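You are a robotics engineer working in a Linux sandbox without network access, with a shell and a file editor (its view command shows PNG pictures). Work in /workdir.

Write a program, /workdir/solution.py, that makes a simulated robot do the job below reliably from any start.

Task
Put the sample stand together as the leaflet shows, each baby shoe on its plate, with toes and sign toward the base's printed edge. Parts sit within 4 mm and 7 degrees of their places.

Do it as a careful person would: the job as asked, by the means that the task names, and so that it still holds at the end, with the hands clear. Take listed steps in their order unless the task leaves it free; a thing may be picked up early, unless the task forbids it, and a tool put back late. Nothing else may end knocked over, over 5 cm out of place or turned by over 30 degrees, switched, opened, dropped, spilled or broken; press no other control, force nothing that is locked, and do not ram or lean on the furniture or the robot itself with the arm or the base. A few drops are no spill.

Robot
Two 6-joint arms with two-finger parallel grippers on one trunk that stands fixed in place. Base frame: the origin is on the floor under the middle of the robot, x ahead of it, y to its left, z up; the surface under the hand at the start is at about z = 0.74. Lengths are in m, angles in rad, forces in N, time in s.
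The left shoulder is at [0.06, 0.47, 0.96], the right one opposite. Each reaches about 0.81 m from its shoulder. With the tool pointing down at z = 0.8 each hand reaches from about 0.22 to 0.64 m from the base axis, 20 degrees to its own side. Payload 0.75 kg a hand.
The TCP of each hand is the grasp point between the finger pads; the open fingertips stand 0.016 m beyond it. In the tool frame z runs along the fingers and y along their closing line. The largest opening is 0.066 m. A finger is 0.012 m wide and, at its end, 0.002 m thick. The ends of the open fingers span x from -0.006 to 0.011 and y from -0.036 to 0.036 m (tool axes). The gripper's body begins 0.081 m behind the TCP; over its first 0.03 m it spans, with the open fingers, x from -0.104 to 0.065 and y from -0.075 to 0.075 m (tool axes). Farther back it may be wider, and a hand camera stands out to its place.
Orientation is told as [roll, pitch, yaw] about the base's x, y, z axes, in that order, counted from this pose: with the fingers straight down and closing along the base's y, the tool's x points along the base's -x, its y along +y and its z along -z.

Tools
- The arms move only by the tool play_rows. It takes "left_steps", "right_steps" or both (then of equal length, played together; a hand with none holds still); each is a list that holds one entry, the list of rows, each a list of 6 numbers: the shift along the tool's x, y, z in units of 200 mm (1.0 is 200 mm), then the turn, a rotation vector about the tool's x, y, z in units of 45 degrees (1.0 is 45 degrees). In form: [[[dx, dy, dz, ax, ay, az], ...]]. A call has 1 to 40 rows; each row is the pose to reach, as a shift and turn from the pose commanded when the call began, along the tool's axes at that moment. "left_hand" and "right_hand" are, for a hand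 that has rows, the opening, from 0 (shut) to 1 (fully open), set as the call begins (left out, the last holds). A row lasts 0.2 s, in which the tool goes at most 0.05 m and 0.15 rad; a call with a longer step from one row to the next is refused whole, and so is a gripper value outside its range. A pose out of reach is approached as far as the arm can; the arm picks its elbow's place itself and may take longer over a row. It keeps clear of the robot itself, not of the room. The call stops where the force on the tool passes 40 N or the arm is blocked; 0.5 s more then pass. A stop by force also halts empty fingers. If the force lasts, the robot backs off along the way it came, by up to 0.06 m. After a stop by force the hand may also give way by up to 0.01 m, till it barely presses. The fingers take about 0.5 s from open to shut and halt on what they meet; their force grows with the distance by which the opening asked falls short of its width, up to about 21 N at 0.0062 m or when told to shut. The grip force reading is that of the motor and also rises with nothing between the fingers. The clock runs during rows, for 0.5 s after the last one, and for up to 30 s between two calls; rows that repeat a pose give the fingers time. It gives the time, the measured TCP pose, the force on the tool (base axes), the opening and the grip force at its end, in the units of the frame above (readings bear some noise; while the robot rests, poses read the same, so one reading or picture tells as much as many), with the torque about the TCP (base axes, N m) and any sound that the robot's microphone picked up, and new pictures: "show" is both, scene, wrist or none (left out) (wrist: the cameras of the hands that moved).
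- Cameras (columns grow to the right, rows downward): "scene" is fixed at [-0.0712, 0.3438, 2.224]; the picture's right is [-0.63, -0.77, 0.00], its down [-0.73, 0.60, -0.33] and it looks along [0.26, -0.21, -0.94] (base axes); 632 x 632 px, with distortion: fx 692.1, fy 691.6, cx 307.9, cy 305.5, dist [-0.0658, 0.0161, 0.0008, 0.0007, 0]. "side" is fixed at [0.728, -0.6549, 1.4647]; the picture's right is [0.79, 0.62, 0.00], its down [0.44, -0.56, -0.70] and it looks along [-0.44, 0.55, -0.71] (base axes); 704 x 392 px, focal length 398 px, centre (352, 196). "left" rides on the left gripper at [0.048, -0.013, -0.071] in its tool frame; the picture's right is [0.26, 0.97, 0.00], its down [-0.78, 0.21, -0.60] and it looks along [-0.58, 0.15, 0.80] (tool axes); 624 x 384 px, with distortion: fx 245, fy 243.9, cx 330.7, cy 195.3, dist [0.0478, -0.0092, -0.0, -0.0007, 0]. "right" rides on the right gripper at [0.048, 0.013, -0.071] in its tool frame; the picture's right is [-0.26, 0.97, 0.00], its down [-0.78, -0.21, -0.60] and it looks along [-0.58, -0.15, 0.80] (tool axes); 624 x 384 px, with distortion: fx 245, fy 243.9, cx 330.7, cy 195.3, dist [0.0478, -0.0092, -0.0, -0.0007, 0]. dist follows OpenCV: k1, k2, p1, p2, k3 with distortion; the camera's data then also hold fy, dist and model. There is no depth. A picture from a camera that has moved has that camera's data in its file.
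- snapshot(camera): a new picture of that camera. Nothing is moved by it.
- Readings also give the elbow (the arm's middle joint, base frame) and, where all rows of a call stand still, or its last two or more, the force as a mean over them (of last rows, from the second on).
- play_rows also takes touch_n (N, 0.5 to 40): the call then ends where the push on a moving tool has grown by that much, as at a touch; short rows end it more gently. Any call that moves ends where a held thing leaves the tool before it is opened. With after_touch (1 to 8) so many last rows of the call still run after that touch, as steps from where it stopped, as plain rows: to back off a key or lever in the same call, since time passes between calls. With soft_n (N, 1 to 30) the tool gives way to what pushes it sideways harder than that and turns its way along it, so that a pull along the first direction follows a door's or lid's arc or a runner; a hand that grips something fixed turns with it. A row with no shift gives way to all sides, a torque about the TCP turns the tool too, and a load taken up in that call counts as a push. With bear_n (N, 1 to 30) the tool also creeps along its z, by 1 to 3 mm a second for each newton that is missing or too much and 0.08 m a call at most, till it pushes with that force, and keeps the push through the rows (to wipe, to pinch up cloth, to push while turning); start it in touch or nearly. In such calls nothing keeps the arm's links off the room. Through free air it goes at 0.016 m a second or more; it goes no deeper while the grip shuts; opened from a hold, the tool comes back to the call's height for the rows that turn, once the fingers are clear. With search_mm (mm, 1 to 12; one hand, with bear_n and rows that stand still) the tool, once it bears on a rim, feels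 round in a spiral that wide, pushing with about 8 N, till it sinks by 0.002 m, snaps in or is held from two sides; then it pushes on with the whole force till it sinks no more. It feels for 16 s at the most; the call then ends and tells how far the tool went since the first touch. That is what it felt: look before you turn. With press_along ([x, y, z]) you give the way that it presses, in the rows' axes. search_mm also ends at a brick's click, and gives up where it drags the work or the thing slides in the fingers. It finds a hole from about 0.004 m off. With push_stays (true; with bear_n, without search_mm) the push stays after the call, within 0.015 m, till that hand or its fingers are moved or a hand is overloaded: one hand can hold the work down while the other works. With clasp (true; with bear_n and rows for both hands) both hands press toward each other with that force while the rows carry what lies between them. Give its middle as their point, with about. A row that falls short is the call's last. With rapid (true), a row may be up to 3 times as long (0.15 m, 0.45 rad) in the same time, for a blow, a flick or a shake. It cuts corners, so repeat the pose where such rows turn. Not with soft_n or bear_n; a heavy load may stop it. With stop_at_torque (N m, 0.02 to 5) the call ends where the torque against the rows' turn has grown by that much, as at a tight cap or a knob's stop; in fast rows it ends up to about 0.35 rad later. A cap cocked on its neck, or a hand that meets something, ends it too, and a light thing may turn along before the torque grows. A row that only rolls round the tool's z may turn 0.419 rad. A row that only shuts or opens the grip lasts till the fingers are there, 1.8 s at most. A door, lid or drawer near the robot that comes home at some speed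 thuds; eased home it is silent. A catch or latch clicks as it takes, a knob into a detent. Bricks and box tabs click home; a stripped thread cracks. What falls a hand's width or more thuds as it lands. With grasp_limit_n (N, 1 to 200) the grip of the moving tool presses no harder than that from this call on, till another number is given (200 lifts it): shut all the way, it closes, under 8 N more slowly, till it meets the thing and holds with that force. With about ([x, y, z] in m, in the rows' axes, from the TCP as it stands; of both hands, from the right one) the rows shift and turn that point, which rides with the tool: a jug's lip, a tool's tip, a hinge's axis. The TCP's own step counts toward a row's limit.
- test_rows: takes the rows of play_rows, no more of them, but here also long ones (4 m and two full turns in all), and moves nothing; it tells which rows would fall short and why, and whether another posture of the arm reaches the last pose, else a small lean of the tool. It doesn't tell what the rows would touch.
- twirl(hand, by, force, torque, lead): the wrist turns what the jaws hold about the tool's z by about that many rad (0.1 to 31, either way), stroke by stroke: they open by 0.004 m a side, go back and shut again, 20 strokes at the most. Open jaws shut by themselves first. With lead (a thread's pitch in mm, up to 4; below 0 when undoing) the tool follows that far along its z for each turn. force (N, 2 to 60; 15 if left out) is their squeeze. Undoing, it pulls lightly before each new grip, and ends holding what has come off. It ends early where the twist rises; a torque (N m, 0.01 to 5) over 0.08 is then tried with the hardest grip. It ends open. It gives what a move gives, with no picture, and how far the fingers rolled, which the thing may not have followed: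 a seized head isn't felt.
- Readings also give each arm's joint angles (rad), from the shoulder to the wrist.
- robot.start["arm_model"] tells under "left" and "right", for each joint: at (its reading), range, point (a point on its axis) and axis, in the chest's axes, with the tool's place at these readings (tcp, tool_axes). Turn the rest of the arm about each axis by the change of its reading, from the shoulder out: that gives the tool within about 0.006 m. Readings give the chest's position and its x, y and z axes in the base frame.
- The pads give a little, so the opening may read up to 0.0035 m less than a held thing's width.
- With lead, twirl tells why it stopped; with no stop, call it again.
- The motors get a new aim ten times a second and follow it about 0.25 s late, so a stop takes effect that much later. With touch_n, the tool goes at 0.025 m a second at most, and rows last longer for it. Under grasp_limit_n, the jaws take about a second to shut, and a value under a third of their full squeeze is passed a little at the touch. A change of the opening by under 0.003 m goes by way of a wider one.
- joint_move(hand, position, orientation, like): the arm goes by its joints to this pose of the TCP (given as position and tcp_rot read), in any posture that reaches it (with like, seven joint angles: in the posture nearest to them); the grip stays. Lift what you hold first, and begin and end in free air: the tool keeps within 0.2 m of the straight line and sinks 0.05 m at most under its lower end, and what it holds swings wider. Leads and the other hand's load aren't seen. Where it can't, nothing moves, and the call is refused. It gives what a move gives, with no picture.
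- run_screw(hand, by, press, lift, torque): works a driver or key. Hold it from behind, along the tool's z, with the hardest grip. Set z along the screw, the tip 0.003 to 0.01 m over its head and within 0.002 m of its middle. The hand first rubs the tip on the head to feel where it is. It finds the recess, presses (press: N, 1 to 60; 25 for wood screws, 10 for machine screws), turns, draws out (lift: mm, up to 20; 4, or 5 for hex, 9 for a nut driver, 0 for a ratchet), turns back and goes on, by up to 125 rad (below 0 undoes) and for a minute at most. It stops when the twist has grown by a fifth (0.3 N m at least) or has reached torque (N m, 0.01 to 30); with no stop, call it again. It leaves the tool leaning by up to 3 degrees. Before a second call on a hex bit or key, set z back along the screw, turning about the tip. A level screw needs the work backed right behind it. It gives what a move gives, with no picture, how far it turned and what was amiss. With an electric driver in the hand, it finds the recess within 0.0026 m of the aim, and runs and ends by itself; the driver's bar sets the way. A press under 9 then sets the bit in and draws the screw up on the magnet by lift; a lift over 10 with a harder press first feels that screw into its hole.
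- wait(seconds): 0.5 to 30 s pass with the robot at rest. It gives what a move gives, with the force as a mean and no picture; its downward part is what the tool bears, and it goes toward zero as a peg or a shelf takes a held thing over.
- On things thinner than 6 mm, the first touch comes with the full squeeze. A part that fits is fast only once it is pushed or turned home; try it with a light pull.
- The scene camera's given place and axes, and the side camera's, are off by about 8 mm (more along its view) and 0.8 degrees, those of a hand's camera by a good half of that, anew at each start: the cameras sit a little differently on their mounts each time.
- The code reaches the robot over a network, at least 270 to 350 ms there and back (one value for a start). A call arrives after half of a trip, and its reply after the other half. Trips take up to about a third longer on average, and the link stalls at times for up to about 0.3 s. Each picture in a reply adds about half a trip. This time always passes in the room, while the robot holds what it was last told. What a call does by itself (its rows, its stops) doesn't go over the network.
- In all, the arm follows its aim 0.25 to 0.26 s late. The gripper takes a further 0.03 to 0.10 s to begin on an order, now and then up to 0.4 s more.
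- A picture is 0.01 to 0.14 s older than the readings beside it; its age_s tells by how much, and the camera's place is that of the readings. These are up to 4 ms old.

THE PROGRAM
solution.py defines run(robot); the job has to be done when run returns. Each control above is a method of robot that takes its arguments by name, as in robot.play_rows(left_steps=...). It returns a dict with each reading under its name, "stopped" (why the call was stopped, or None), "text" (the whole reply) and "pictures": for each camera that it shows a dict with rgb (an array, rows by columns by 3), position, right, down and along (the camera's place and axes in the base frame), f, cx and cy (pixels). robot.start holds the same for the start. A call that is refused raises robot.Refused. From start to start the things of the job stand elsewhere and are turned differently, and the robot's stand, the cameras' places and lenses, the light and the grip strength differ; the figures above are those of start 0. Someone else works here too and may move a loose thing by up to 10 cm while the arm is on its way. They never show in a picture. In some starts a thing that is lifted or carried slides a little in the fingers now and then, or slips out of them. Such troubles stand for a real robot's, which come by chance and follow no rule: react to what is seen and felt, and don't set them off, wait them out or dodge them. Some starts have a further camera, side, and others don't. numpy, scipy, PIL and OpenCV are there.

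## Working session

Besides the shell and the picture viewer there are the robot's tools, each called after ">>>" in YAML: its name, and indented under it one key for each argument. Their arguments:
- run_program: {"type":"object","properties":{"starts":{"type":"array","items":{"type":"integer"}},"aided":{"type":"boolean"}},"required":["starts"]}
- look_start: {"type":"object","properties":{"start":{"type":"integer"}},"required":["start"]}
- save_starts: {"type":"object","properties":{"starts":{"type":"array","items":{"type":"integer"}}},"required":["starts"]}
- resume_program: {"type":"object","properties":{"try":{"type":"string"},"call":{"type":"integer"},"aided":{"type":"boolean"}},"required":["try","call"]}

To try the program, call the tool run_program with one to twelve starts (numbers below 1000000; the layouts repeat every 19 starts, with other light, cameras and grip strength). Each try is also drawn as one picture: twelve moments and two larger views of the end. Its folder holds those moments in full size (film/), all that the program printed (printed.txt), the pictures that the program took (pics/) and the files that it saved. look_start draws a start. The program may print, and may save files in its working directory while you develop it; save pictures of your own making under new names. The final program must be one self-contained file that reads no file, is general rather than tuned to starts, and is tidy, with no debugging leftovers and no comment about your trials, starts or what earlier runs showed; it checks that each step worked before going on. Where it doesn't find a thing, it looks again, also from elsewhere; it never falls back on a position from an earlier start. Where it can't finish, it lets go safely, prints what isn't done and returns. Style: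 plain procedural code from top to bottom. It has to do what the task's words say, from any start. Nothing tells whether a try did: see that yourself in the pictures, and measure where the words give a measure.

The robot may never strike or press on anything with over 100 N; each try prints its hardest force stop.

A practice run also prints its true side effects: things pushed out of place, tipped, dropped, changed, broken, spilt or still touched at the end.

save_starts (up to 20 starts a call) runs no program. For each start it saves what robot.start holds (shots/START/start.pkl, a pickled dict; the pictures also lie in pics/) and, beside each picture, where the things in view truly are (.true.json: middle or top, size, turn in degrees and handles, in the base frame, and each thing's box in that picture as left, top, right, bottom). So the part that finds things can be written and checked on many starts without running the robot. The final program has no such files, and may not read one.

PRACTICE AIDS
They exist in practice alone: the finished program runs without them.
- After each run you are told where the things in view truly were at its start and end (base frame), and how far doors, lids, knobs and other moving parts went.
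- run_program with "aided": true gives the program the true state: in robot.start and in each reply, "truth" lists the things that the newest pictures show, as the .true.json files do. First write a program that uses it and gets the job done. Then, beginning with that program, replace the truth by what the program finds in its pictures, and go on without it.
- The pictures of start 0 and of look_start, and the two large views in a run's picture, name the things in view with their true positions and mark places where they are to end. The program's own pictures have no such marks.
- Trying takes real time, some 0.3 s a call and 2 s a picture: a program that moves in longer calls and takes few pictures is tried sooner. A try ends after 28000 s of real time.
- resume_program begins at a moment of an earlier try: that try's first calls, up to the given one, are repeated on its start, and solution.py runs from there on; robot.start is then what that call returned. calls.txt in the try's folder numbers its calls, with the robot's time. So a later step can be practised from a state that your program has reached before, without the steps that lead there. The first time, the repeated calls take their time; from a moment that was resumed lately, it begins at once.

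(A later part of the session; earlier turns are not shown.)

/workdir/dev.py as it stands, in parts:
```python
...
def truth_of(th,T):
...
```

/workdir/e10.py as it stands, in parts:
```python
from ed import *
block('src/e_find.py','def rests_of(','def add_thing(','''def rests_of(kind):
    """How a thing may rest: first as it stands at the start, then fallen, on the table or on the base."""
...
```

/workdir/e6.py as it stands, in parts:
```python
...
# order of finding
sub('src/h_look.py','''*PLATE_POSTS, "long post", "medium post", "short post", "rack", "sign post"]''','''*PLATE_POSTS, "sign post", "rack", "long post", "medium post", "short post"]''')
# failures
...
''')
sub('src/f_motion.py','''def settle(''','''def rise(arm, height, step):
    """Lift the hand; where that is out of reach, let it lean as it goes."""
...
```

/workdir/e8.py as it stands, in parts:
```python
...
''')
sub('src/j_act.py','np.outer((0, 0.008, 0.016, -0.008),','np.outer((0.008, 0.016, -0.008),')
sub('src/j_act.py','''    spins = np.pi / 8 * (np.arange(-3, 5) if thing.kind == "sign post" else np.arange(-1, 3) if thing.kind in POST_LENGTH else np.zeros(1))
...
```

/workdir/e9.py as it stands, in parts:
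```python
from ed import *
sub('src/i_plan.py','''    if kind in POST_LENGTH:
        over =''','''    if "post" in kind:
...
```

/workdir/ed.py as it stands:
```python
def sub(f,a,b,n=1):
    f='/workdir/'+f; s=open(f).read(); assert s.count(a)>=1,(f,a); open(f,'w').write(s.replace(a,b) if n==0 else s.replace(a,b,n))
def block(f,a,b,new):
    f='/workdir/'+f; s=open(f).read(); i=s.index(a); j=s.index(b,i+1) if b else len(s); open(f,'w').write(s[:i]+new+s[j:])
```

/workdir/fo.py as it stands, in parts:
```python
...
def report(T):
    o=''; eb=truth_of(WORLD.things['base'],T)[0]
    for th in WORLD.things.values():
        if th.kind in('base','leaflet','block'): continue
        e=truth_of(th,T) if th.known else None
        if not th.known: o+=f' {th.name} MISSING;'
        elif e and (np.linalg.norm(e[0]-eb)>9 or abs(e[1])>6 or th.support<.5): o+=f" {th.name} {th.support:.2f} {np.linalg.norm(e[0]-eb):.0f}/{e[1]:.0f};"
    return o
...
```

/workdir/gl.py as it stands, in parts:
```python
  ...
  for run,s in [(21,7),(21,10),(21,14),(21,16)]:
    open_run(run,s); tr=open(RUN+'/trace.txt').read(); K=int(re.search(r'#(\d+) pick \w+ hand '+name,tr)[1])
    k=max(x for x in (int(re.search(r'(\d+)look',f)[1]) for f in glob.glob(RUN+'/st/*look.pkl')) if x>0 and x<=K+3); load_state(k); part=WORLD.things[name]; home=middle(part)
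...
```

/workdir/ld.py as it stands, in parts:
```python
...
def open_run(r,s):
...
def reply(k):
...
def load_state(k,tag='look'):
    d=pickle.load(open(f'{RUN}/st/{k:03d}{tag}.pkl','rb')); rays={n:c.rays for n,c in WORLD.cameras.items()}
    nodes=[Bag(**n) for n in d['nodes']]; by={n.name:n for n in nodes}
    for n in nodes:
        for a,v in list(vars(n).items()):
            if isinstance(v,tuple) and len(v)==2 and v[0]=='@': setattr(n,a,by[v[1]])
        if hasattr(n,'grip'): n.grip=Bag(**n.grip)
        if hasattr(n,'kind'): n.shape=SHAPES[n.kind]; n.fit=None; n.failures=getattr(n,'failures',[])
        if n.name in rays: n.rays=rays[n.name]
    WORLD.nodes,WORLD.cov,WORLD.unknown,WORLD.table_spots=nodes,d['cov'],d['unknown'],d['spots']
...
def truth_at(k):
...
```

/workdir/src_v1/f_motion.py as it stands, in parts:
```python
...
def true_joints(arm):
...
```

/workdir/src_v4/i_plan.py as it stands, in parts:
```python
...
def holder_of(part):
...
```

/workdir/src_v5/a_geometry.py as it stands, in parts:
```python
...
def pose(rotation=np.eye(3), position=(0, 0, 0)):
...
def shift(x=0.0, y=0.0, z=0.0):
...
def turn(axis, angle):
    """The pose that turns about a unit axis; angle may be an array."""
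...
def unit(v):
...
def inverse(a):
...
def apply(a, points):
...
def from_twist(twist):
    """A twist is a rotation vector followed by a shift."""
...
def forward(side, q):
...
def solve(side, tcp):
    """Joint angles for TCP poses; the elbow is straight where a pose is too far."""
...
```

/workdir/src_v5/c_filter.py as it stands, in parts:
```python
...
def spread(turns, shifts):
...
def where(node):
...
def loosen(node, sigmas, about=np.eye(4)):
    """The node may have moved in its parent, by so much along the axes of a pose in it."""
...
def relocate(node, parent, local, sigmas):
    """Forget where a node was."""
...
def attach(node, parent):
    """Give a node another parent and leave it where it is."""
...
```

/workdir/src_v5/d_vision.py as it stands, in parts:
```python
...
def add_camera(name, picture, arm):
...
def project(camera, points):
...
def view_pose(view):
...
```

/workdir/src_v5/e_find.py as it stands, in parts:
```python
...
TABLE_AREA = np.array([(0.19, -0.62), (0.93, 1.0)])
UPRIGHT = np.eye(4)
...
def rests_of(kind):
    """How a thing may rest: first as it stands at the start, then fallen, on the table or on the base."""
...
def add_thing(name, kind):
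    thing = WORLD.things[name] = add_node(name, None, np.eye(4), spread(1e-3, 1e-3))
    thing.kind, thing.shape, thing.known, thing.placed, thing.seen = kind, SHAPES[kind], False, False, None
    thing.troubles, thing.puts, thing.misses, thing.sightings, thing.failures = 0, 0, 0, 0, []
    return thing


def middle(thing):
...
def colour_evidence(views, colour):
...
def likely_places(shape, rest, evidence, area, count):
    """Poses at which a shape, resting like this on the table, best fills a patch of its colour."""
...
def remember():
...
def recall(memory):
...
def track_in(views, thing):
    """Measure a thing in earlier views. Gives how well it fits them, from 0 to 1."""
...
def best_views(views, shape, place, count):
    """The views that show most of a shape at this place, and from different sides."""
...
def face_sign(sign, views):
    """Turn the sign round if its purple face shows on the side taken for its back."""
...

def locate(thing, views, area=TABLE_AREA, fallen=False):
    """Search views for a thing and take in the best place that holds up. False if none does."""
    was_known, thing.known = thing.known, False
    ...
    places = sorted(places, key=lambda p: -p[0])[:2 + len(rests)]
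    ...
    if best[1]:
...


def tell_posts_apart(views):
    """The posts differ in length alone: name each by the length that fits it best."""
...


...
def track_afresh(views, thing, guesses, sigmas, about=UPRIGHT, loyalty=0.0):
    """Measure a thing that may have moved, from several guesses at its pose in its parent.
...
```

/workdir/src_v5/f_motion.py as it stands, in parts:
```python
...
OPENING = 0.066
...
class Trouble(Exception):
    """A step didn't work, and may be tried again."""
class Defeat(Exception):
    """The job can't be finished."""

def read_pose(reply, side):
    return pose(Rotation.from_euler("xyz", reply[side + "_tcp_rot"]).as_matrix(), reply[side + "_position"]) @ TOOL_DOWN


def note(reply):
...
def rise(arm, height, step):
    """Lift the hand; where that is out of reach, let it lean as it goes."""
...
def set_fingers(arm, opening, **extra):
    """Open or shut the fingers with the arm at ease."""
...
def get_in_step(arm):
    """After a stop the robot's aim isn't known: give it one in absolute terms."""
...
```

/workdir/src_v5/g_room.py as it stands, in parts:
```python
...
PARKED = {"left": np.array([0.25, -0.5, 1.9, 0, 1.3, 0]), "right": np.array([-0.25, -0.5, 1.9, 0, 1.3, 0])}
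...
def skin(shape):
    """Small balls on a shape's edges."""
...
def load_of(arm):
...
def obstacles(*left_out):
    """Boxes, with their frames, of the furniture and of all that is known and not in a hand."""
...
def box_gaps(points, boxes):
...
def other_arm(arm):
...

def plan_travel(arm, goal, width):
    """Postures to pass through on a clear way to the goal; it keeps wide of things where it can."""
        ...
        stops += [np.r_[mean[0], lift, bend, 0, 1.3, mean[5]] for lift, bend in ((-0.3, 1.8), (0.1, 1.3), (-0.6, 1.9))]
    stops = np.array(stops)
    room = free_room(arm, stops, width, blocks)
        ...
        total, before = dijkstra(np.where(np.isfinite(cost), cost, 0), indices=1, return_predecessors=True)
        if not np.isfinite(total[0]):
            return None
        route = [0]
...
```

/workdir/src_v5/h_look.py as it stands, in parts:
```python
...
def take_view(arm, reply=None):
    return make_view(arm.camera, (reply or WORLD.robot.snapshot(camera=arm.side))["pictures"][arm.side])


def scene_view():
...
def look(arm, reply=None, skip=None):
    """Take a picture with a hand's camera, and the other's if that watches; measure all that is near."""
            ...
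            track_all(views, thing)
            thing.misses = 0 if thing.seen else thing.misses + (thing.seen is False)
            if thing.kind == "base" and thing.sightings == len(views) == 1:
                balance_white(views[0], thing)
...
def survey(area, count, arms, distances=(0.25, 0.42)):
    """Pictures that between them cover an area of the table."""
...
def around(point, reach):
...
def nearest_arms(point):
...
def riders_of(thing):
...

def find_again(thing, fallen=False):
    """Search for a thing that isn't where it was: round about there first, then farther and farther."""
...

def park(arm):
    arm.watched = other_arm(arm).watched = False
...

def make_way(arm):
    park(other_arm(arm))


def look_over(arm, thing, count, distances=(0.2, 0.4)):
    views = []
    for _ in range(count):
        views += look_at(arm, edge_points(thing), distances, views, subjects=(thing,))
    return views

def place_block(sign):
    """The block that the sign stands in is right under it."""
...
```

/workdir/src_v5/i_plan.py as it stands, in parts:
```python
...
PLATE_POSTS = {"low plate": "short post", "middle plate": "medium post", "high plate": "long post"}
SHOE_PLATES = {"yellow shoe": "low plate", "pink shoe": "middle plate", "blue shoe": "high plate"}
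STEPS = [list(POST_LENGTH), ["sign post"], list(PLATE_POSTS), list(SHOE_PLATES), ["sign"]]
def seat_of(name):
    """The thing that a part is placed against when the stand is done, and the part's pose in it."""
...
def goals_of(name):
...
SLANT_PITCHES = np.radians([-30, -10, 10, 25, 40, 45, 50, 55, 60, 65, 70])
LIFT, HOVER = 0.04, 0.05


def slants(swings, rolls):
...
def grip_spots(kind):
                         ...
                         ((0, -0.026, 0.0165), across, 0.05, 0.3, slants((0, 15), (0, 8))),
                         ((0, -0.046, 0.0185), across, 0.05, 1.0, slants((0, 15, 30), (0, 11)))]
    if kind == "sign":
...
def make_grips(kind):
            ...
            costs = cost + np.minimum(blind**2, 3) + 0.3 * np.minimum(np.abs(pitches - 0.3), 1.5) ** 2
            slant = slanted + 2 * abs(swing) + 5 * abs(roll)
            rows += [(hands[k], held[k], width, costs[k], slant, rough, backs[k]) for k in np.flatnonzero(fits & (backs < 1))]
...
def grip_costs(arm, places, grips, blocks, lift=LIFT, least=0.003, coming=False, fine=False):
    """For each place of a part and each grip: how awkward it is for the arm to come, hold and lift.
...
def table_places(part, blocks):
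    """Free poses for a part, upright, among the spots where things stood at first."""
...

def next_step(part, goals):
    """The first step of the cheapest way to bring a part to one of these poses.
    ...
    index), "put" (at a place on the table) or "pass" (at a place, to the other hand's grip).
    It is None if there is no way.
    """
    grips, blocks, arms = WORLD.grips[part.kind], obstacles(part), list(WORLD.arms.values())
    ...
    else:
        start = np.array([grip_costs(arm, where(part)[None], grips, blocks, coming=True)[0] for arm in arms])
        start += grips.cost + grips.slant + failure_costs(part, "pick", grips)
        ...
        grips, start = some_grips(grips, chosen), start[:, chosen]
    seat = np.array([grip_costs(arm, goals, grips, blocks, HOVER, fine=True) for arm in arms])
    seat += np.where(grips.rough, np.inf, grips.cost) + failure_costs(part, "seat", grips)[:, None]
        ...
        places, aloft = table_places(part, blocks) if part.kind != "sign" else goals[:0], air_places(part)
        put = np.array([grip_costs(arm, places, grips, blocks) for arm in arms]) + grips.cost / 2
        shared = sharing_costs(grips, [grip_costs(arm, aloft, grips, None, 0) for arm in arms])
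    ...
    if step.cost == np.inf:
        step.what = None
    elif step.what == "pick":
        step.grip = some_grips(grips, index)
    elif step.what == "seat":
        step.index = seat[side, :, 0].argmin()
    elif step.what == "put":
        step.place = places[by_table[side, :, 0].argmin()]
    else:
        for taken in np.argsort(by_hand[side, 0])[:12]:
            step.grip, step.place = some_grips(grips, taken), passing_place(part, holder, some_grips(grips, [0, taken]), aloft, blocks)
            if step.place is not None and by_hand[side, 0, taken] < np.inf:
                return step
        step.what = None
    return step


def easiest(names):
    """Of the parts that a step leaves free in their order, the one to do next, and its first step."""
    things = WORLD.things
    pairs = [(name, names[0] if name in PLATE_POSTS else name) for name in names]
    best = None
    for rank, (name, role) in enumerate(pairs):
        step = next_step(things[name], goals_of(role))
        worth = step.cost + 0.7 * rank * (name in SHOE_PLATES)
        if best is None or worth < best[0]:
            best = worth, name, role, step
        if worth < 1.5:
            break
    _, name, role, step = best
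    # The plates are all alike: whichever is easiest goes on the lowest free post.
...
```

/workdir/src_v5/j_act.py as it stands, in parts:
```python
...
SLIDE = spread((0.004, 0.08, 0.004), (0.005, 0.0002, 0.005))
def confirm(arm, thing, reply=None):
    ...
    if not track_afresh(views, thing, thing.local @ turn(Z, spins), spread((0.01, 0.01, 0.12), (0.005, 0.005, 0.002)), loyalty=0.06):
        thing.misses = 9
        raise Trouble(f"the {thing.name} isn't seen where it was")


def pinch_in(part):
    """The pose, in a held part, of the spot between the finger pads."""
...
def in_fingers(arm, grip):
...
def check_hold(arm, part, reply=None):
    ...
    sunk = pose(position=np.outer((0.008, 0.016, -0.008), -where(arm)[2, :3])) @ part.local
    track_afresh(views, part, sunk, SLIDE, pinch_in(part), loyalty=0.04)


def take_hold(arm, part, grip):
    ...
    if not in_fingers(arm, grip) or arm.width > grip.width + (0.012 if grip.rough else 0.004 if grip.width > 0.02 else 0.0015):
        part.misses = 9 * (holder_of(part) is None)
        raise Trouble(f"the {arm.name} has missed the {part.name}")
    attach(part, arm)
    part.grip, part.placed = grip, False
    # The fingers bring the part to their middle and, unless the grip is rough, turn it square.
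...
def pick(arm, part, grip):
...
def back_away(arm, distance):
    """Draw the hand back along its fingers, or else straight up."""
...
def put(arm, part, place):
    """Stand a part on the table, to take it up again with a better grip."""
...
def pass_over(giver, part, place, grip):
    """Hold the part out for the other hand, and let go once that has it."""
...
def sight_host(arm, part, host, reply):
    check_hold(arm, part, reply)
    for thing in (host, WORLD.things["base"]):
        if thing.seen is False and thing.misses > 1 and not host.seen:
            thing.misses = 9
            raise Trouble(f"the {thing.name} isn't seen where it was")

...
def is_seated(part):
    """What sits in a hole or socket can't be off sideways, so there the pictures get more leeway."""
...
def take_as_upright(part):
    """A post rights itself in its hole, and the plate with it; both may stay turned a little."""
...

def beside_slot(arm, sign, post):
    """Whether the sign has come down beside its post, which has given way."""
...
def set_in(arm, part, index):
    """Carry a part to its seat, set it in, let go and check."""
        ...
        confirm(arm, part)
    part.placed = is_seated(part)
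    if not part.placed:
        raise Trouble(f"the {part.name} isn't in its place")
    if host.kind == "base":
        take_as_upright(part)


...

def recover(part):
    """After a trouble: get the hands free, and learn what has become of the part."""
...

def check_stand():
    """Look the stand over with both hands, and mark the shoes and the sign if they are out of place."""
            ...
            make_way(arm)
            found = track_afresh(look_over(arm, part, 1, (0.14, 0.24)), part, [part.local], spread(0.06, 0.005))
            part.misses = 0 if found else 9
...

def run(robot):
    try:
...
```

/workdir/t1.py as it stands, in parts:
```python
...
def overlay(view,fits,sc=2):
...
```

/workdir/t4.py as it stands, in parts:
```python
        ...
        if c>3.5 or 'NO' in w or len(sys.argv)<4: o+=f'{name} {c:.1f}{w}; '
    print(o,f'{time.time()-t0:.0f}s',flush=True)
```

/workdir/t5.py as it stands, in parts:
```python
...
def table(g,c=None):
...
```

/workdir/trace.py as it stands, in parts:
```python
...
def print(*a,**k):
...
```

```bash
cd /workdir; cat > edit1.py <<'EOF'
from ed import *
# ---- travel: random stops
block('src/g_room.py','def plan_travel','    stops = np.array(stops)','''def plan_travel(arm, goal, width, extra=0):
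    """Postures to pass through on a clear way to the goal; it keeps wide of things where it can."""
    start, blocks = true_joints(arm), obstacles()
    ends = forward(arm.side, np.array([start, goal]))
    stops = [start, goal]
    for end in ends:
        inward = unit((SHOULDER[arm.side] - end[:3, 3]) * (1, 1, 0))
        stops += [solve(arm.side, pose(position=inward * back + Z * up) @ end)
                  for back, up in ((0, 0.04), (0, 0.09), (0.03, 0.15), (0.06, 0.22), (0.12, 0.28), (0.08, 0.06))]
        stops += [solve(arm.side, end @ shift(z=-back)) for back in (0.05, 0.12)]
    for share in np.linspace(0, 1, 5):
        mean = start + (goal - start) * share
        stops += [np.r_[mean[0], lift, bend, 0, 1.3, mean[5]] for lift, bend in ((-0.3, 1.8), (0.1, 1.3), (-0.6, 1.9))]
    stops += [end + RANDOM.normal(0, RANDOM.uniform(0.05, 0.5), 6) for end in (start, goal) * extra]
''')
sub('src/g_room.py','''        if not np.isfinite(total[0]):
            return None''','''        if not np.isfinite(total[0]):
            return None if extra else plan_travel(arm, goal, width, 50)''')
block('src/h_look.py','def make_way','def look_over','''def make_way(arm):
    """Park the other arm; where this one stands in its way, this one goes first."""
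    other = other_arm(arm)
    if plan_travel(other, PARKED[other.side], other.width) is None:
        park(arm)
    park(other)


''')
# ---- finding fallen things
block('src/h_look.py','def find_again','def park','''def find_again(thing):
    """Search for a thing that isn't where it was: round about there first, then farther and farther."""
    near, views, blind, arms = middle(thing)[:2], [], WORLD.unknown, nearest_arms(middle(thing))
    top = max(apply(where(t), t.shape.corners)[:, 2].max() for t in [thing] + riders_of(thing))
    ghosts = [(np.array([[(*near - 0.12, 0), (*near + 0.12, top if thing.known else TABLE + 0.08)]]), UPRIGHT)]
    seats = [] if thing.known else goals_of(thing.name)[:1]
    for reach, count, lookers in ((0.13, 2, 1), (0.2, 3, 1), (0.35, 3, 2), (1.5, 5, 2)):
        area, fallen = around(near, reach), not thing.known or reach > 0.15
        WORLD.unknown = blind + ghosts + [(thing.shape.boxes, seat) for seat in seats]
        try:
            make_way(arms[0])
            views += survey(area, count, arms[:lookers], (0.17, 0.3) if reach < 0.3 else (0.25, 0.42))
        finally:
            WORLD.unknown = blind
        views += [scene_view()] if lookers > 1 else []
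        if locate(thing, views, area, fallen, seats):
            if fallen:
                arm = nearest_arms(middle(thing))[0]
                make_way(arm)
                views += look_over(arm, thing, 2, (0.2, 0.3))
                locate(thing, views, around(middle(thing), 0.06), True, [where(thing), *seats])
            place_block(thing)
            return True
    return False


''')
block('src/e_find.py','def locate(','def tell_posts_apart','''def is_sunk(thing):
    """Whether a thing reaches well into the base or the table."""
    base, points = WORLD.things["base"], apply(where(thing), skin(thing.shape)[:, :3])
    return min(points[:, 2].min() - TABLE, box_gaps(apply(inverse(where(base)), points), base.shape.boxes).min()) < -0.008


def locate(thing, views, area=TABLE_AREA, fallen=False, hints=()):
    """Search views for a thing and take in the best place that holds up. False if none does.

    A fallen thing may lean on something, or be at one of the poses hinted at.
    """
    was_known, thing.known = thing.known, False
    evidence, rests = colour_evidence(views, thing.shape.colour), rests_of(thing.kind)[:None if fallen else 1]
    places = [p for rest in rests for p in likely_places(thing.shape, rest, evidence, area, 3)]
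    places = sorted(places, key=lambda p: -p[0])[:2 + len(rests)]
    before, trials, centre = remember(), [], shift(*(thing.shape.low + thing.shape.high) / 2)

    def try_pose(guess, sigmas, about, chosen, bonus, may_sink=not fallen):
        relocate(thing, None, guess, spread(0, 0))
        loosen(thing, sigmas, about)
        support = track_in(chosen, thing) + bonus
        if may_sink or not is_sunk(thing):
            trials.append(Bag(support=support, memory=remember(), place=thing.local, chosen=chosen, bonus=bonus))
            trials.sort(key=lambda trial: -trial.support)
        recall(before)

    for score, spot, rest in places:
        chosen, upright = best_views(views, thing.shape, spot @ rest, 3 + fallen), rest[2, 2] > 0.99
        guesses = shift(np.arange(-3, 4) * 0.013) if thing.kind == "rack" else turn(Z, (0, np.pi))
        if upright and "post" in thing.kind:
            guesses = turn(Z, np.radians(range(0, 180 if thing.kind == "sign post" else 90, 30)))
        lean, height = (0.002, 0.004 if thing.kind in POST_LENGTH else 0.0003) if upright else (0.12, 0.005)
        swing, slide = 0.15 if "post" in thing.kind else 0.08, 0.012 if thing.kind == "base" else 0.005
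        for guess in guesses:
            sigmas = spread((lean, lean, swing), (slide, slide, height))
            try_pose(spot @ guess @ rest, sigmas, inverse(rest), chosen, 0.3 * (score - places[0][0]))
    for hint in hints:
        try_pose(hint, spread(0.08, 0.005), centre, best_views(views, thing.shape, hint, 4), 0, True)
    for trial in trials[:5] * 6 if fallen and len(rests) > 1 else ():
        jolt = from_twist(RANDOM.normal(0, spread(0.2, 0.004)))
        guess = shift(z=RANDOM.uniform(0, 0.012)) @ trial.place @ centre @ jolt @ inverse(centre)
        try_pose(guess, spread(0.12, 0.005), centre, trial.chosen, trial.bonus - 0.05)
    found = bool(trials) and trials[0].support > NEEDED_SUPPORT[thing.shape.colour] + 0.08
    thing.support, thing.known = trials[0].support if trials else 0, was_known or found
    if found:
        recall(trials[0].memory)
        thing.misses = 0
        if thing.kind == "sign":
            face_sign(thing, views)
    return found


''')
sub('src/e_find.py','''    thing.kind, thing.shape, thing.known, thing.placed, thing.seen = kind, SHAPES[kind], False, False, None
''','''    thing.kind, thing.shape, thing.seen = kind, SHAPES[kind], None
    thing.known, thing.lost, thing.placed = False, False, False
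''')
# ---- grips and plans
sub('src/i_plan.py','''                         ((0, -0.046, 0.0185), across, 0.05, 1.0, slants((0, 15, 30), (0, 11)))]''','''                         ((0, -0.046, 0.0185), across, 0.05, 1.0, slants((0, 15, 30), (0, 11))),
                         ((0, 0, 0.003), across, 0.028, 0, [(0, 180), (90, 180)])]''')
sub('src/i_plan.py','slant = slanted + 2 * abs(swing) + 5 * abs(roll)','slant = slanted + min(2 * abs(swing) + 5 * abs(roll), 5)')
sub('src/i_plan.py','def next_step(part, goals):','def next_step(part, goals, least=0.003):')
sub('src/i_plan.py','''    It is None if there is no way.
''','''    It is None if there is no way, even with less clearance than least.
''')
sub('src/i_plan.py','grips, blocks, coming=True)[0]','grips, blocks, LIFT, least, coming=True)[0]')
sub('src/i_plan.py','grips, blocks, HOVER, fine=True)','grips, blocks, HOVER, least, fine=True)')
sub('src/i_plan.py','grip_costs(arm, places, grips, blocks) for arm','grip_costs(arm, places, grips, blocks, LIFT, least) for arm')
sub('src/i_plan.py','''        step.what = None
    return step
''','''        step.what = None
    if step.what is None and least > (-0.004 if holder else 0):
        return next_step(part, goals, least - 0.004)
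    return step


def way_down(part):
    """The step that puts a held part on the table, wherever that is easiest."""
    arm, blocks = holder_of(part), obstacles(part)
    places = table_places(part, blocks)
    grip = Bag(held=inverse(part.local)[None], back=part.grip.back, opening=part.grip.opening)
    costs = grip_costs(arm, places, grip, blocks, least=-0.005)
    return Bag(what="put" if costs.min() < np.inf else None, arm=arm, place=places[costs.argmin()])
''')
block('src/i_plan.py','def easiest','    _, name, role, step = best','''def easiest(names):
    """Of the parts that a step leaves free in their order, the one to do next, and its first step."""
    things, best = WORLD.things, (np.inf, None)
    for rank, name in enumerate(names):
        role = names[0] if name in PLATE_POSTS else name
        if things[name].known and things[name].troubles < MOST_TROUBLES and best[0] > 1.5:
            step = next_step(things[name], goals_of(role))
            worth = step.cost + 0.7 * rank * (name in SHOE_PLATES) + 0.5 * things[name].troubles
            if step.what and worth < best[0]:
                best = worth, name, role, step
    if not best[1]:
        raise Defeat("no way is left to place: " + ", ".join(names))
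''')
sub('src/i_plan.py','LIFT, HOVER = 0.04, 0.05\n','LIFT, HOVER = 0.04, 0.05\nMOST_TROUBLES = 12\n')
# ---- acting
sub('src/j_act.py','''        thing.misses = 9
        raise Trouble(f"the {thing.name} isn't seen where it was")


def pinch_in''','''        thing.lost = True
        raise Trouble(f"the {thing.name} isn't seen where it was")


def pinch_in''')
sub('src/j_act.py','''    track_afresh(views, part, sunk, SLIDE, pinch_in(part), loyalty=0.04)
''','''    if not track_afresh(views, part, sunk, SLIDE, pinch_in(part), loyalty=0.04):
        part.misses += 1
        if part.misses == 3:
            part.lost = True
            raise Trouble(f"the {part.name} isn't seen in the {arm.name}")
''')
sub('src/j_act.py','part.misses = 9 * (holder_of(part) is None)','part.lost = not holder_of(part)')
sub('src/j_act.py','part.grip, part.placed = grip, False','part.grip, part.placed, part.misses = grip, False, 0')
sub('src/j_act.py','''    for thing in (host, WORLD.things["base"]):
        if thing.seen is False and thing.misses > 1 and not host.seen:
            thing.misses = 9
''','''    for thing in (WORLD.things["base"], host):
        if thing.seen is False and thing.misses > 1 and not host.seen:
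            thing.lost = True
''')
sub('src/j_act.py','''    part.placed = is_seated(part)
    if not part.placed:
        raise Trouble(f"the {part.name} isn't in its place")
    if host.kind == "base":
        take_as_upright(part)
''','''    if not accept(part):
        raise Trouble(f"the {part.name} isn't in its place")
''')
sub('src/j_act.py','''def beside_slot(''','''def accept(part):
    """Note whether a part that is out of hand sits in its place."""
    host, part.placed = seat_of(part.name)[0], is_seated(part)
    if part.placed and host.kind == "base":
        take_as_upright(part)
    elif part.placed:
        attach(part, host)
    return part.placed


def beside_slot(''')
block('src/j_act.py','def recover(','def check_stand','''def held_part():
    return next((thing for thing in WORLD.things.values() if holder_of(thing)), None)


def not_done():
    return [name for names in STEPS for name in names if name not in WORLD.things or not WORLD.things[name].placed]


def recover():
    """After a trouble: note if the part has left the fingers, and get the hands into free air."""
    for arm in WORLD.arms.values():
        if not arm.in_step:
            get_in_step(arm)
        part = held_part()
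        if part and part.parent is arm and not in_fingers(arm, part.grip):
            attach(part, None)
            part.known, part.lost = False, True
        try:
            if load_of(arm) is not None:
                if arm.near:
                    rise(arm, 0.03, 0.004)
            else:
                if arm.near or arm.width < 0.028:
                    set_fingers(arm, np.clip(arm.width + 0.02, 0.036, OPENING))
                if arm.near:
                    back_away(arm, 0.06)
        except Trouble as trouble:
            print(trouble)
            if not arm.in_step:
                get_in_step(arm)
        arm.near = False


def find_lost():
    """Search for whatever has fallen or isn't seen where it was; if that is on the stand, for the base first."""
    things = list(WORLD.things.values())
    WORLD.things["base"].lost |= any(thing.lost and thing.placed for thing in things)
    for thing in things:
        loose = thing.known and thing.parent is None and thing.kind not in ("leaflet", "block")
        if loose and thing.misses > 3 or thing.lost and not holder_of(thing) and thing.troubles < MOST_TROUBLES:
            if thing.parent:
                attach(thing, None)
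                thing.known = thing.placed = False
            if not find_again(thing):
                print(f"the {thing.name} isn't found")
                thing.troubles += 4
            elif thing.name in not_done():
                accept(thing)
            thing.lost, thing.misses = not thing.known, 0


def choose_step():
    """The part to work on, in the leaflet's order, and what to do with it. A part whose turn it isn't is put down."""
    todo, part = [[name for name in names if name in not_done()] for names in STEPS], held_part()
    names = next(filter(None, todo))
    if part is None:
        return easiest(names)
    if part.troubles >= MOST_TROUBLES:
        raise Defeat(f"the {part.name} won't come to its place")
    return part, next_step(part, goals_of(part.name)) if part.name in names and not part.lost else way_down(part)


def assemble():
    """Take step after step till every part is in its place."""
    for _ in range(100):
        part = step = None
        try:
            find_lost()
            if not not_done():
                return
            part, step = choose_step()
            if step.what == "pick":
                pick(step.arm, part, step.grip)
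            elif step.what == "put":
                put(step.arm, part, step.place)
            elif step.what == "pass":
                pass_over(step.arm, part, step.place, step.grip)
            elif step.what == "seat":
                set_in(step.arm, part, step.index)
            else:
                raise Trouble(f"no way is seen to go on with the {part.name}")
        except Trouble as trouble:
            print(trouble)
            recover()
            if part:
                part.troubles += 1
                if step.what in ("pick", "seat") and not any(thing.lost for thing in WORLD.things.values()):
                    part.failures.append((step.what, step.arm.side, (step if step.what == "pick" else part).grip.hand))
    raise Defeat("too many steps have failed")


''')
block('src/j_act.py','''            found = track_afresh(look_over(arm, part, 1''','def run(','''            part.lost = not track_afresh(look_over(arm, part, 1, (0.14, 0.24)), part, [part.local], spread(0.06, 0.005))
        part.placed = not part.lost and is_seated(part)


def clear_hands():
    """Put down what is still held, and draw the arms back."""
    recover()
    if part := held_part():
        put(part.parent, part, way_down(part).place)
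    make_way(WORLD.arms["left"])
    park(WORLD.arms["left"])


''')
sub('src/h_look.py','''            thing.misses = 0 if thing.seen else thing.misses + (thing.seen is False)
''','''            thing.misses = 0 if thing.seen else thing.misses + (thing.seen is False and not holder_of(thing))
''')
sub('src/f_motion.py','''def read_pose(''','''def read_pose(''')
sub('ld.py',"n.failures=getattr(n,'failures',[])","n.failures=getattr(n,'failures',[]); n.lost=getattr(n,'lost',False)")
EOF
python3 edit1.py; grep -n "in_step" src/*.py | cut -c1-140
cat > fa.py <<'EOF'
"""offline find_again replay: python3 fa.py RUN:START:K:name..."""
exec(open('ld.py').read())
import re
for a in sys.argv[1:]:
    run,s,K,name=a.split(':'); K=int(K); open_run(int(run),int(s)); add_camera('scene',START['pictures']['scene'],None); load_state(K,'find_again'); th=WORLD.things[name]
    tr=open(RUN+'/trace.txt').read(); tr=tr[tr.index(f'#{K} find_again'):]; tr=tr[:tr.index('   found')]; ks=[int(x) for x in re.findall(r'  #(\d+) look',tr)]
    near=middle(th)[:2]; views=[]; seats=[] if th.known else goals_of(name)[:1]; n=0
    for reach,count in ((.13,2),(.2,3),(.35,6)):
        for k in ks[n:n+count]:
            r=note(reply(k)); arm=WORLD.arms[list(r['pictures'])[0]]; views+=look(arm,r)
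        if not ks[n:n+count]: break
        n+=count; t0=time.time(); known=th.known; m=remember(); f=locate(th,views,around(near,reach),True,seats); e=truth_of(th,truth_at(ks[:n][-1]+2))
        print(a,len(views),f,f'{th.support:.2f}',f'tilt {np.degrees(np.arccos(where(th)[2,2])):.0f}',e and (e[0],round(e[1]),e[2]['tilt']),f and is_seated(th),f'{time.time()-t0:.0f}s',flush=True); recall(m); th.known=known
EOF
python3 fa.py "22:19:415:pink shoe" "22:20:210:low plate" "22:22:214:middle plate" "22:25:322:blue shoe" "22:27:121:short post" "22:20:134:long post" "22:19:210:low plate" "22:23:417:yellow shoe" "22:28:142:sign post"; python3 gl.py "low plate"
```

```text
src/f_motion.py:47:            arm.aim, arm.in_step = read_pose(reply, arm.side), False
src/f_motion.py:108:def get_in_step(arm):
src/f_motion.py:116:    arm.aim, arm.in_step = aim, True
src/h_look.py:136:        get_in_step(arm)
src/j_act.py:318:        if not arm.in_step:
src/j_act.py:319:            get_in_step(arm)
src/j_act.py:335:            if not arm.in_step:
src/j_act.py:336:                get_in_step(arm)
22:19:415:pink shoe 2 True 0.64 tilt 1 (array([-0.2, -1.7,  0.6]), 0, 0) True 4s
22:19:415:pink shoe 5 True 0.64 tilt 1 (array([-0.1, -1.6,  1.3]), 0, 0) True 5s
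22:19:415:pink shoe 11 True 0.67 tilt 1 (array([-0.4, -1. ,  1.2]), -1, 0) True 14s
22:20:210:low plate 2 True 0.54 tilt 15 (array([-2.9, -0.8,  1.7]), -1, 14) False 3s
22:22:214:middle plate 2 False 0.25 tilt 1 (array([  10.3, -104.3,   80.3]), -1, 0) False 3s
22:22:214:middle plate 5 True 0.41 tilt 12 (array([ 9.8, -2. , -2.7]), 180, 169) False 5s
22:22:214:middle plate 11 True 0.43 tilt 19 (array([11.3, -0.9, -1.2]), -179, 169) False 7s
22:25:322:blue shoe 2 True 0.66 tilt 0 (array([ 1.4, -6.6,  0.6]), -1, 0) True 4s
22:25:322:blue shoe 5 True 0.70 tilt 0 (array([ 1.6, -6.4, -0.3]), 0, 0) True 6s
22:25:322:blue shoe 11 True 0.69 tilt 0 (array([ 1.6, -5.8,  0.5]), 0, 0) True 18s
22:27:121:short post 2 True 0.62 tilt 89 (array([ 23.6, -19.5,   0. ]), -1, 90) False 1s
22:20:134:long post 2 True 0.68 tilt 60 (array([-3.4,  3. ,  0. ]), 0, 60) False 2s
22:20:134:long post 5 True 0.63 tilt 121 (array([-2.8,  0.7, -1.1]), 1, 60) False 4s
22:19:210:low plate 2 True 0.68 tilt 0 (array([ 4.3, -0.2,  0.5]), 0, 0) False 3s
22:23:417:yellow shoe 2 True 0.61 tilt 0 (array([6.5, 2.3, 0.8]), 0, 0) False 9s
22:28:142:sign post 2 True 0.71 tilt 80 (array([ 2.4,  7.8, -5. ]), 0, 79) False 3s
{'short post': (1152, 400), 'medium post': (1136, 384), 'long post': (1072, 328), 'sign post': (464, 158), 'plate': (600, 126), 'yellow shoe': (345, 114), 'pink shoe': (345, 114), 'blue shoe': (345, 114), 'sign': (1646, 238)} 1.3
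low plate 12.7 12.7 13.3 16.1 15.8 15.9 10.4 10.4 10.3 15.7 15.7 15.7
```

```bash
cd /workdir; cat >> fa.py <<'EOF'
    if os.environ.get('PIC'):
        locate(th,views,around(near,reach),True,seats); ims=[]
        for v in best_views(views,th.shape,where(th),4):
            track_in([v],th); im=overlay(v,[th.fit]); c=(project(v.camera,apply(inverse(view_pose(v)),middle(th)[None]))[0]*2).astype(int); im=np.pad(im,((200,200),(200,200),(0,0)))
            ims.append(im[c[1]:c[1]+400,c[0]:c[0]+400]); print(th.fit and round(th.fit.support,2))
        ALLIM=globals().get('ALLIM',[])+[np.hstack(ims+[0*ims[0]]*(4-len(ims)))]
if os.environ.get('PIC'): cv2.imwrite('v/a.png',np.vstack(ALLIM)[...,::-1])
EOF
PIC=1 python3 fa.py "22:22:214:middle plate" "22:27:121:short post"
```

```text
22:22:214:middle plate 2 False 0.25 tilt 1 (array([  10.3, -104.3,   80.3]), -1, 0) False 3s
22:22:214:middle plate 5 True 0.39 tilt 12 (array([10.5, -1.5, -2.1]), 180, 169) False 5s
22:22:214:middle plate 11 False 0.31 tilt 1 (array([  10.3, -104.2,   80.3]), -1, 0) False 6s
0.43
0.44
0.73
0.59
22:27:121:short post 2 True 0.62 tilt 89 (array([ 23.6, -19.5,   0. ]), -1, 90) False 1s
0.87
```

View /workdir/v/a.png

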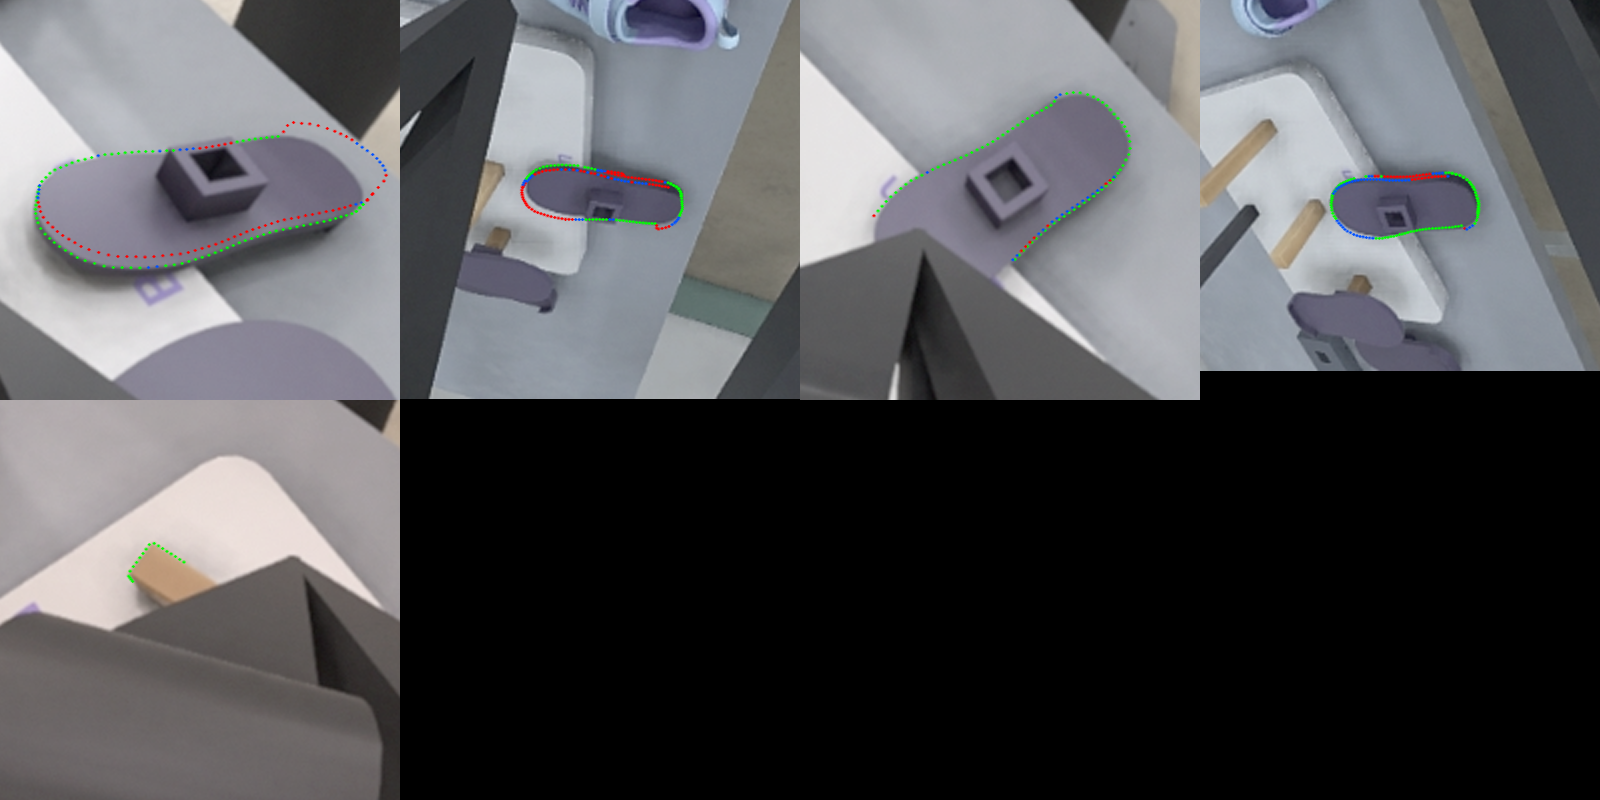

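```bash
cd /workdir; python3 - <<'EOF'
from ed import *
block('src/e_find.py','    for trial in trials[:5] * 6','    found = bool(trials)','''    for leaders, count in ((4, 8), (2, 5)) if fallen and len(rests) > 1 else ():
        for trial, k in product(trials[:leaders], range(count)):
            flip = turn((X, Y, Z)[k % 3], np.pi * (k > 4 or leaders > 2 and k == 1))
            guess = trial.place @ centre @ flip @ from_twist(RANDOM.normal(0, spread(0.15, 0.003))) @ inverse(centre)
            try_pose(shift(z=RANDOM.uniform(0, 0.012)) @ guess, spread(0.12, 0.005), centre, trial.chosen, trial.bonus)
''')
EOF
python3 fa.py "22:22:214:middle plate" "22:22:214:middle plate" "22:20:210:low plate" "22:19:210:low plate" "22:25:192:middle plate" "22:23:237:low plate" "21:15:174:low plate" "21:17:179:low plate" "20:7:171:low plate"
```

```text
22:22:214:middle plate 2 True 0.57 tilt 168 (array([ 5.4, -4. ,  0.2]), -1, 169) False 4s
22:22:214:middle plate 5 True 0.59 tilt 169 (array([ 6.8, -3.8,  0.8]), -1, 169) False 6s
22:22:214:middle plate 11 True 0.69 tilt 168 (array([ 5.4, -2.3,  1.3]), -1, 169) False 8s
22:22:214:middle plate 2 True 0.56 tilt 168 (array([ 5.3, -3.5,  0.9]), -1, 169) False 4s
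22:22:214:middle plate 5 True 0.60 tilt 168 (array([ 6.1, -3.2,  1. ]), -1, 169) False 6s
22:22:214:middle plate 11 True 0.69 tilt 168 (array([ 5.7, -2.5,  1.5]), -1, 169) False 8s
22:20:210:low plate 2 True 0.57 tilt 168 (array([-4.6,  2.1, 11. ]), -179, 14) False 4s
22:19:210:low plate 2 True 0.68 tilt 0 (array([ 4.3, -0.2,  0.5]), 0, 0) False 4sTraceback (most recent call last):
  File "/workdir/fa.py", line 10, in <module>
    r=note(reply(k)); arm=WORLD.arms[list(r['pictures'])[0]]; views+=look(arm,r)
                                                                     ~~~~^^^^^^^
  File "/workdir/src/h_look.py", line 14, in look
    views = ([take_view(other_arm(arm))] if arm.watched else []) + [take_view(arm, reply)]
              ~~~~~~~~~^^^^^^^^^^^^^^^^
  File "/workdir/src/h_look.py", line 5, in take_view
    return make_view(arm.camera, (reply or WORLD.robot.snapshot(camera=arm.side))["pictures"][arm.side])
                                           ^^^^^^^^^^^
AttributeError: 'Bag' object has no attribute 'robot'
```

```bash
cd /workdir; sed -n '/^def make_shape/,/^HOLES/p;/^def add_rims/,/^def plate_shape/p' src/b_shapes.py; sed -n '/^def outline/,/^def search_twist/p' src/d_vision.py; sed -n '/^SHAPES/,/^SHEET/p' src/b_shapes.py
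```

```text
def make_shape(colour, solids, creased=(), front=None, step=0.003, slack=0.0002):
    """A union of convex solids, with sample points on its edges.

    Each row of edges holds a point, the edge's direction, the normals of the faces to its left
    and right, and whether it shows between them; sides holds the colours of those faces.
    creased lists the solids whose sharp edges show. front is the normal of the one face that
    has the colour, if the others are plain card. slack is how far the model may be off.
    """
    planes, edges = [], []
    for index, points in enumerate(solids):
        hull = ConvexHull(points)
        planes.append(np.unique(hull.equations.round(7), axis=0))
        for i, j in [(i, j) for i, near in enumerate(hull.neighbors) for j in near if i < j]:
            left, right = hull.equations[i, :3], hull.equations[j, :3]
            a, b = points[np.intersect1d(hull.simplices[i], hull.simplices[j])]
            if left @ right < 0.99999 and np.linalg.norm(b - a) > 0.0012:
                sharp = index in creased and left @ right < 0.3
                edges += [np.r_[p, unit(np.cross(left, right)), left, right, sharp] for p in spaced(a, b, step)]
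    edges = np.array(edges)
    for faces in planes:
        for first, second in ((6, 9), (9, 6)):
            beside = edges[:, :3] + 0.0004 * edges[:, first:first + 3] - 0.0002 * edges[:, second:second + 3]
            edges = edges[(beside @ faces[:, :3].T + faces[:, 3]).max(1) > 0]
    sides = np.full((len(edges), 2), HUES.index(colour))
    if front is not None:
        sides[edges[:, 6:12].reshape(-1, 2, 3) @ front < 0.9] = HUES.index("card")
    boxes = np.array([(p.min(0), p.max(0)) for p in solids])
    return Bag(colour=colour, planes=planes, edges=edges, sides=sides, mesh=None, slack=slack,
               boxes=boxes, low=boxes[:, 0].min(0), high=boxes[:, 1].max(0), corners=np.vstack(solids))


def paint(shape, patches):
    """Give a shape a finer skin to be seen by: grids of points, closed in each row, with a colour for each cell."""
    edges, sides, lengths, triangles, hues = [], [], [], [], []
    for grid, cells in patches:
        a, b, c, d = grid[:-1], np.roll(grid, -1, 1)[:-1], np.roll(grid, -1, 1)[1:], grid[1:]
        faces = np.dstack([unit(np.cross(c - a, d - b)), cells])
        for start, end, left, right in ((a[1:], b[1:], faces[1:], faces[:-1]), (d, a, faces, np.roll(faces, 1, 1))):
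            for share in (0.25, 0.75):
                rows = [start + (end - start) * share, unit(end - start), left[..., :3], right[..., :3], left[..., 3] != right[..., 3]]
                edges.append(np.dstack(rows).reshape(-1, 13))
                sides.append(np.c_[left[..., 3].ravel(), right[..., 3].ravel()])
                lengths.append(np.linalg.norm(end - start, axis=-1).ravel() / 2)
        triangles += [np.stack(corners, 2).reshape(-1, 3, 3) for corners in ((a, b, c), (a, c, d))]
        hues += [cells.ravel()] * 2
    keep = np.diff(np.floor(np.cumsum(np.concatenate(lengths)) / 0.003), prepend=0) > 0
    shape.edges, shape.sides = np.vstack(edges)[keep], np.vstack(sides)[keep].astype(int)
    shape.mesh = np.vstack(triangles), np.concatenate(hues)
    return shape


BASE_TOP, HOLE, HOLE_FLOOR = 0.024, 0.0168, 0.005
HOLES = {"short post": (-0.1, -0.025), "medium post": (0, -0.025), "long post": (0.1, -0.025), "sign post": (0, 0.082)}
def add_rims(shape, rims, holes):
    """Add edges of a shape's top against the dark: rims, given by their ends and step, and square holes."""
    top = shape.high[2]
    for spin in turn(Z, np.arange(4) * np.pi / 2):
        side = apply(spin, np.array([(0.006, -HOLE / 2, top), (-0.006, -HOLE / 2, top)]))
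        rims = rims + [(*(side + (x, y, 0)), 0.002) for x, y in holes]
    edges = [np.r_[p, unit(b - a), Z, Z, 1] for a, b, step in rims for p in spaced(a, b, step)]
    shape.edges = np.vstack([shape.edges, edges])
    shape.sides = np.vstack([shape.sides, np.tile([HUES.index(shape.colour), HUES.index("dark")], (len(edges), 1))])
    return shape


def base_shape():
    """The base is seen by the rims of its bright top and of its holes alone."""
    shape, rims = make_shape("white", [box(0.3, 0.21, (0, BASE_TOP), 0.012)]), []
    shape.edges, shape.sides = shape.edges[:0], shape.sides[:0]
    for k, (w, d) in enumerate([(0.128, 0.105), (0.083, 0.15)] * 2):
        rims.append((*apply(turn(Z, k * np.pi / 2), np.array([(-w, -d, BASE_TOP), (w, -d, BASE_TOP)])), 0.006))
    return add_rims(shape, rims, HOLES.values())


def plate_shape():
def outline(view, shape, placed, blockers):
    """The edges of a shape that should show, at a pose in the camera; None if hardly any do."""
    edges, eye = shape.edges, inverse(placed)[:3, 3]
    facing = np.array([np.sum(edges[:, k:k + 3] * unit(eye - edges[:, :3]), 1) for k in (6, 9)])
    left, right = facing > MIRRORS.get(shape.colour, 0)
    index = np.flatnonzero((left != right) | (left & (edges[:, 12] > 0)))
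    index = index[in_frame(view.camera, apply(placed, edges[index, :3]))]
    if len(index) < 6:
        return None
    points, directions, sides, left, right = edges[index, :3], edges[index, 3:6], shape.sides[index], left[index], right[index]
    by_left, rays = left & ~(right & (sides[:, 1] < sides[:, 0])), points - eye
    outward = unit(np.cross(rays, directions)) * np.where(by_left, 1, -1)[:, None]
    hues, beyond = np.where(by_left[:, None], sides, sides[:, ::-1]).T
    depth, behind = first_hit(shape, eye, rays + outward * 0.0004 * (left != right)[:, None])
    outer = (hues != np.where(left == right, beyond, behind)) | ((left != right) & (facing[:, index].min(0) > 0))
    keep = (depth > 0.995) & (outer | (edges[index, 12] > 0)) & (np.abs(np.sum(unit(rays) * directions, 1)) < 0.96)
    keep &= covered(view, project(view.camera, apply(placed, points))[None], np.linalg.norm(rays, axis=1))[0] < 0.01
    keep[keep] = enter_things(blockers, 0 * Z, apply(placed, points[keep])) > 1
    if keep.sum() < 6:
        return None
    lines = pixel_lines(view.camera, placed, points[keep], directions[keep], outward[keep])
    lines.outer, lines.hues, lines.polar, lines.slack = outer[keep], hues[keep], -(shape.colour == "white"), shape.slack
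    gaps = np.linalg.norm(lines.pixels[:, None] - lines.pixels, axis=2)
    # A post is told by its ends, which are only a small part of its outline.
    ends = (shape.high[2] > 3 * shape.high[0] + 0.02) & (np.abs(directions[keep, 2]) < 0.5) & (shape.mesh is None)
    lines.weight = np.where(ends, 2.5, 1) / np.exp(-(gaps / 3) ** 2).sum(1)
    return lines


def edge_profiles(view, lines, reach):
    """Along each line's normal: the strength of the edge, and how much it looks like the thing's."""
    steps = np.arange(-reach - 4, reach + 4.01, FINE)
    pixels = lines.pixels[:, None] + lines.normals[:, None] * steps[:, None]
    beside = lines.normals[:, None, ::-1] * (1.2, -1.2)
    light = sum(sample(smooth(view), pixels + k * beside) for k in (-1, 0, 1)) / 3
    rgb = light ** (1 / GAMMA)
    change = (rgb[:, 10:-6] - rgb[:, 6:-10]) / (rgb[:, 8:-8].mean(2, keepdims=True) * 0.5 + 0.25 * view.camera.white.mean())
    slope = np.linalg.norm(light[:, 10:-6] - light[:, 6:-10], axis=2)
    if lines.polar:
        strength = np.maximum(lines.polar * change.mean(2), 0)
    else:
        strength = np.sqrt((change**2).mean(2) + 3 * change.var(2))
    hidden = cv2.dilate(covered(view, pixels, lines.distance[:, None]), np.ones((1, 5)))[:, 8:-8] > 0.3
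    hidden |= ((pixels < 1) | (pixels > view.camera.size - 2)).any(2)[:, 8:-8]
    strength[hidden] = 0
    like = likeness(rgb, view.camera, lines.hues[:, None])
    contrast = np.clip(like[:, 3:-13] - 0.7 * like[:, 13:-3], 0, 1)
    peak = strength / (cv2.dilate(strength, np.ones((1, 7))) + 1e-6)
    worth = np.where(lines.outer[:, None], 0.3 + 0.7 * contrast, 0.3)
    return (strength, slope), np.where(hidden, 0.12, worth * peak**2 * strength**2 / (strength**2 + 0.06**2))


def search_twist(lines, score, mean, cov):
SHAPES = {name: make_shape("wood", [box(POST, POST, (0, length), 0.0006)], creased=(0,), step=0.002)
          for name, length in POST_LENGTH.items()}
SHAPES["base"] = base_shape()
SHAPES["plate"] = plate_shape()
SHAPES["sign post"] = make_shape("black", [
    box(POST, POST, (0, 0.162), 0.0006), box(0.04, 0.016, (0.162, SLOT_FLOOR)),
    SLOT_WALL, SLOT_WALL * (1, -1, 1)], creased=(2, 3), step=0.002)
SHAPES["sign"] = make_shape("sign", [box(0.15, 0.005, (0, 0.07))], creased=(0,), front=-Y, step=0.002)
SHAPES["rack"] = add_rims(make_shape("slate", [box(0.21, 0.06, (0, 0.02))], step=0.005, slack=0.0005),
                          [], [(x, 0) for x in (-0.075, -0.025, 0.025, 0.075)])
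SHAPES["block"] = make_shape("wood", [box(0.08, 0.05, (0, 0.018))], slack=0.0005)
for shoe_colour in ("yellow", "pink", "blue"):
    SHAPES[shoe_colour + " shoe"] = shoe_shape(shoe_colour)

SHEET = shift(y=-0.0965) @ turn(X, np.radians(63))
SHAPES["leaflet"] = make_shape("paper", [apply(SHEET, box(0.42, (0, 0.297), (-0.002, 0)))], step=0.008, slack=0.001)

# The finger on the +y side of the shut hand: its solids, and straight edges with their outward sides.
FINGER = make_shape("black", [
    np.array([(8.5, 0, 15.8), (-1.4, 0, 15.4), (8.5, 2.2, 15.8), (-1.4, 2.2, 15.4), (18.6, 24.4, -35),
              (18.6, 6, -38), (-29, 7.7, -60), (-29, 25, -60), (18, 7, -62), (18, 25, -62)]) / 1000,
    np.array([(20 + 4.5 * np.sin(a), y, -50 + 11 * np.cos(a)) for a in np.linspace(0, 2 * np.pi, 13)[1:]
              for y in (6.2, 25.2)]) / 1000,
    box((-0.033, 0.0205), (0.007, 0.026), (-0.095, -0.059))])
FINGER_EDGES = [((0.0092, 0.0037, 0.0116), (0.0170, 0.0210, -0.0277), Y),
                ((-0.0036, 0.0006, 0.0094), (-0.0277, 0.0073, -0.0564), -X),
                ((0.0062, 0.0, 0.01565), (0.0008, -0.0001, 0.01542), Z)]
```

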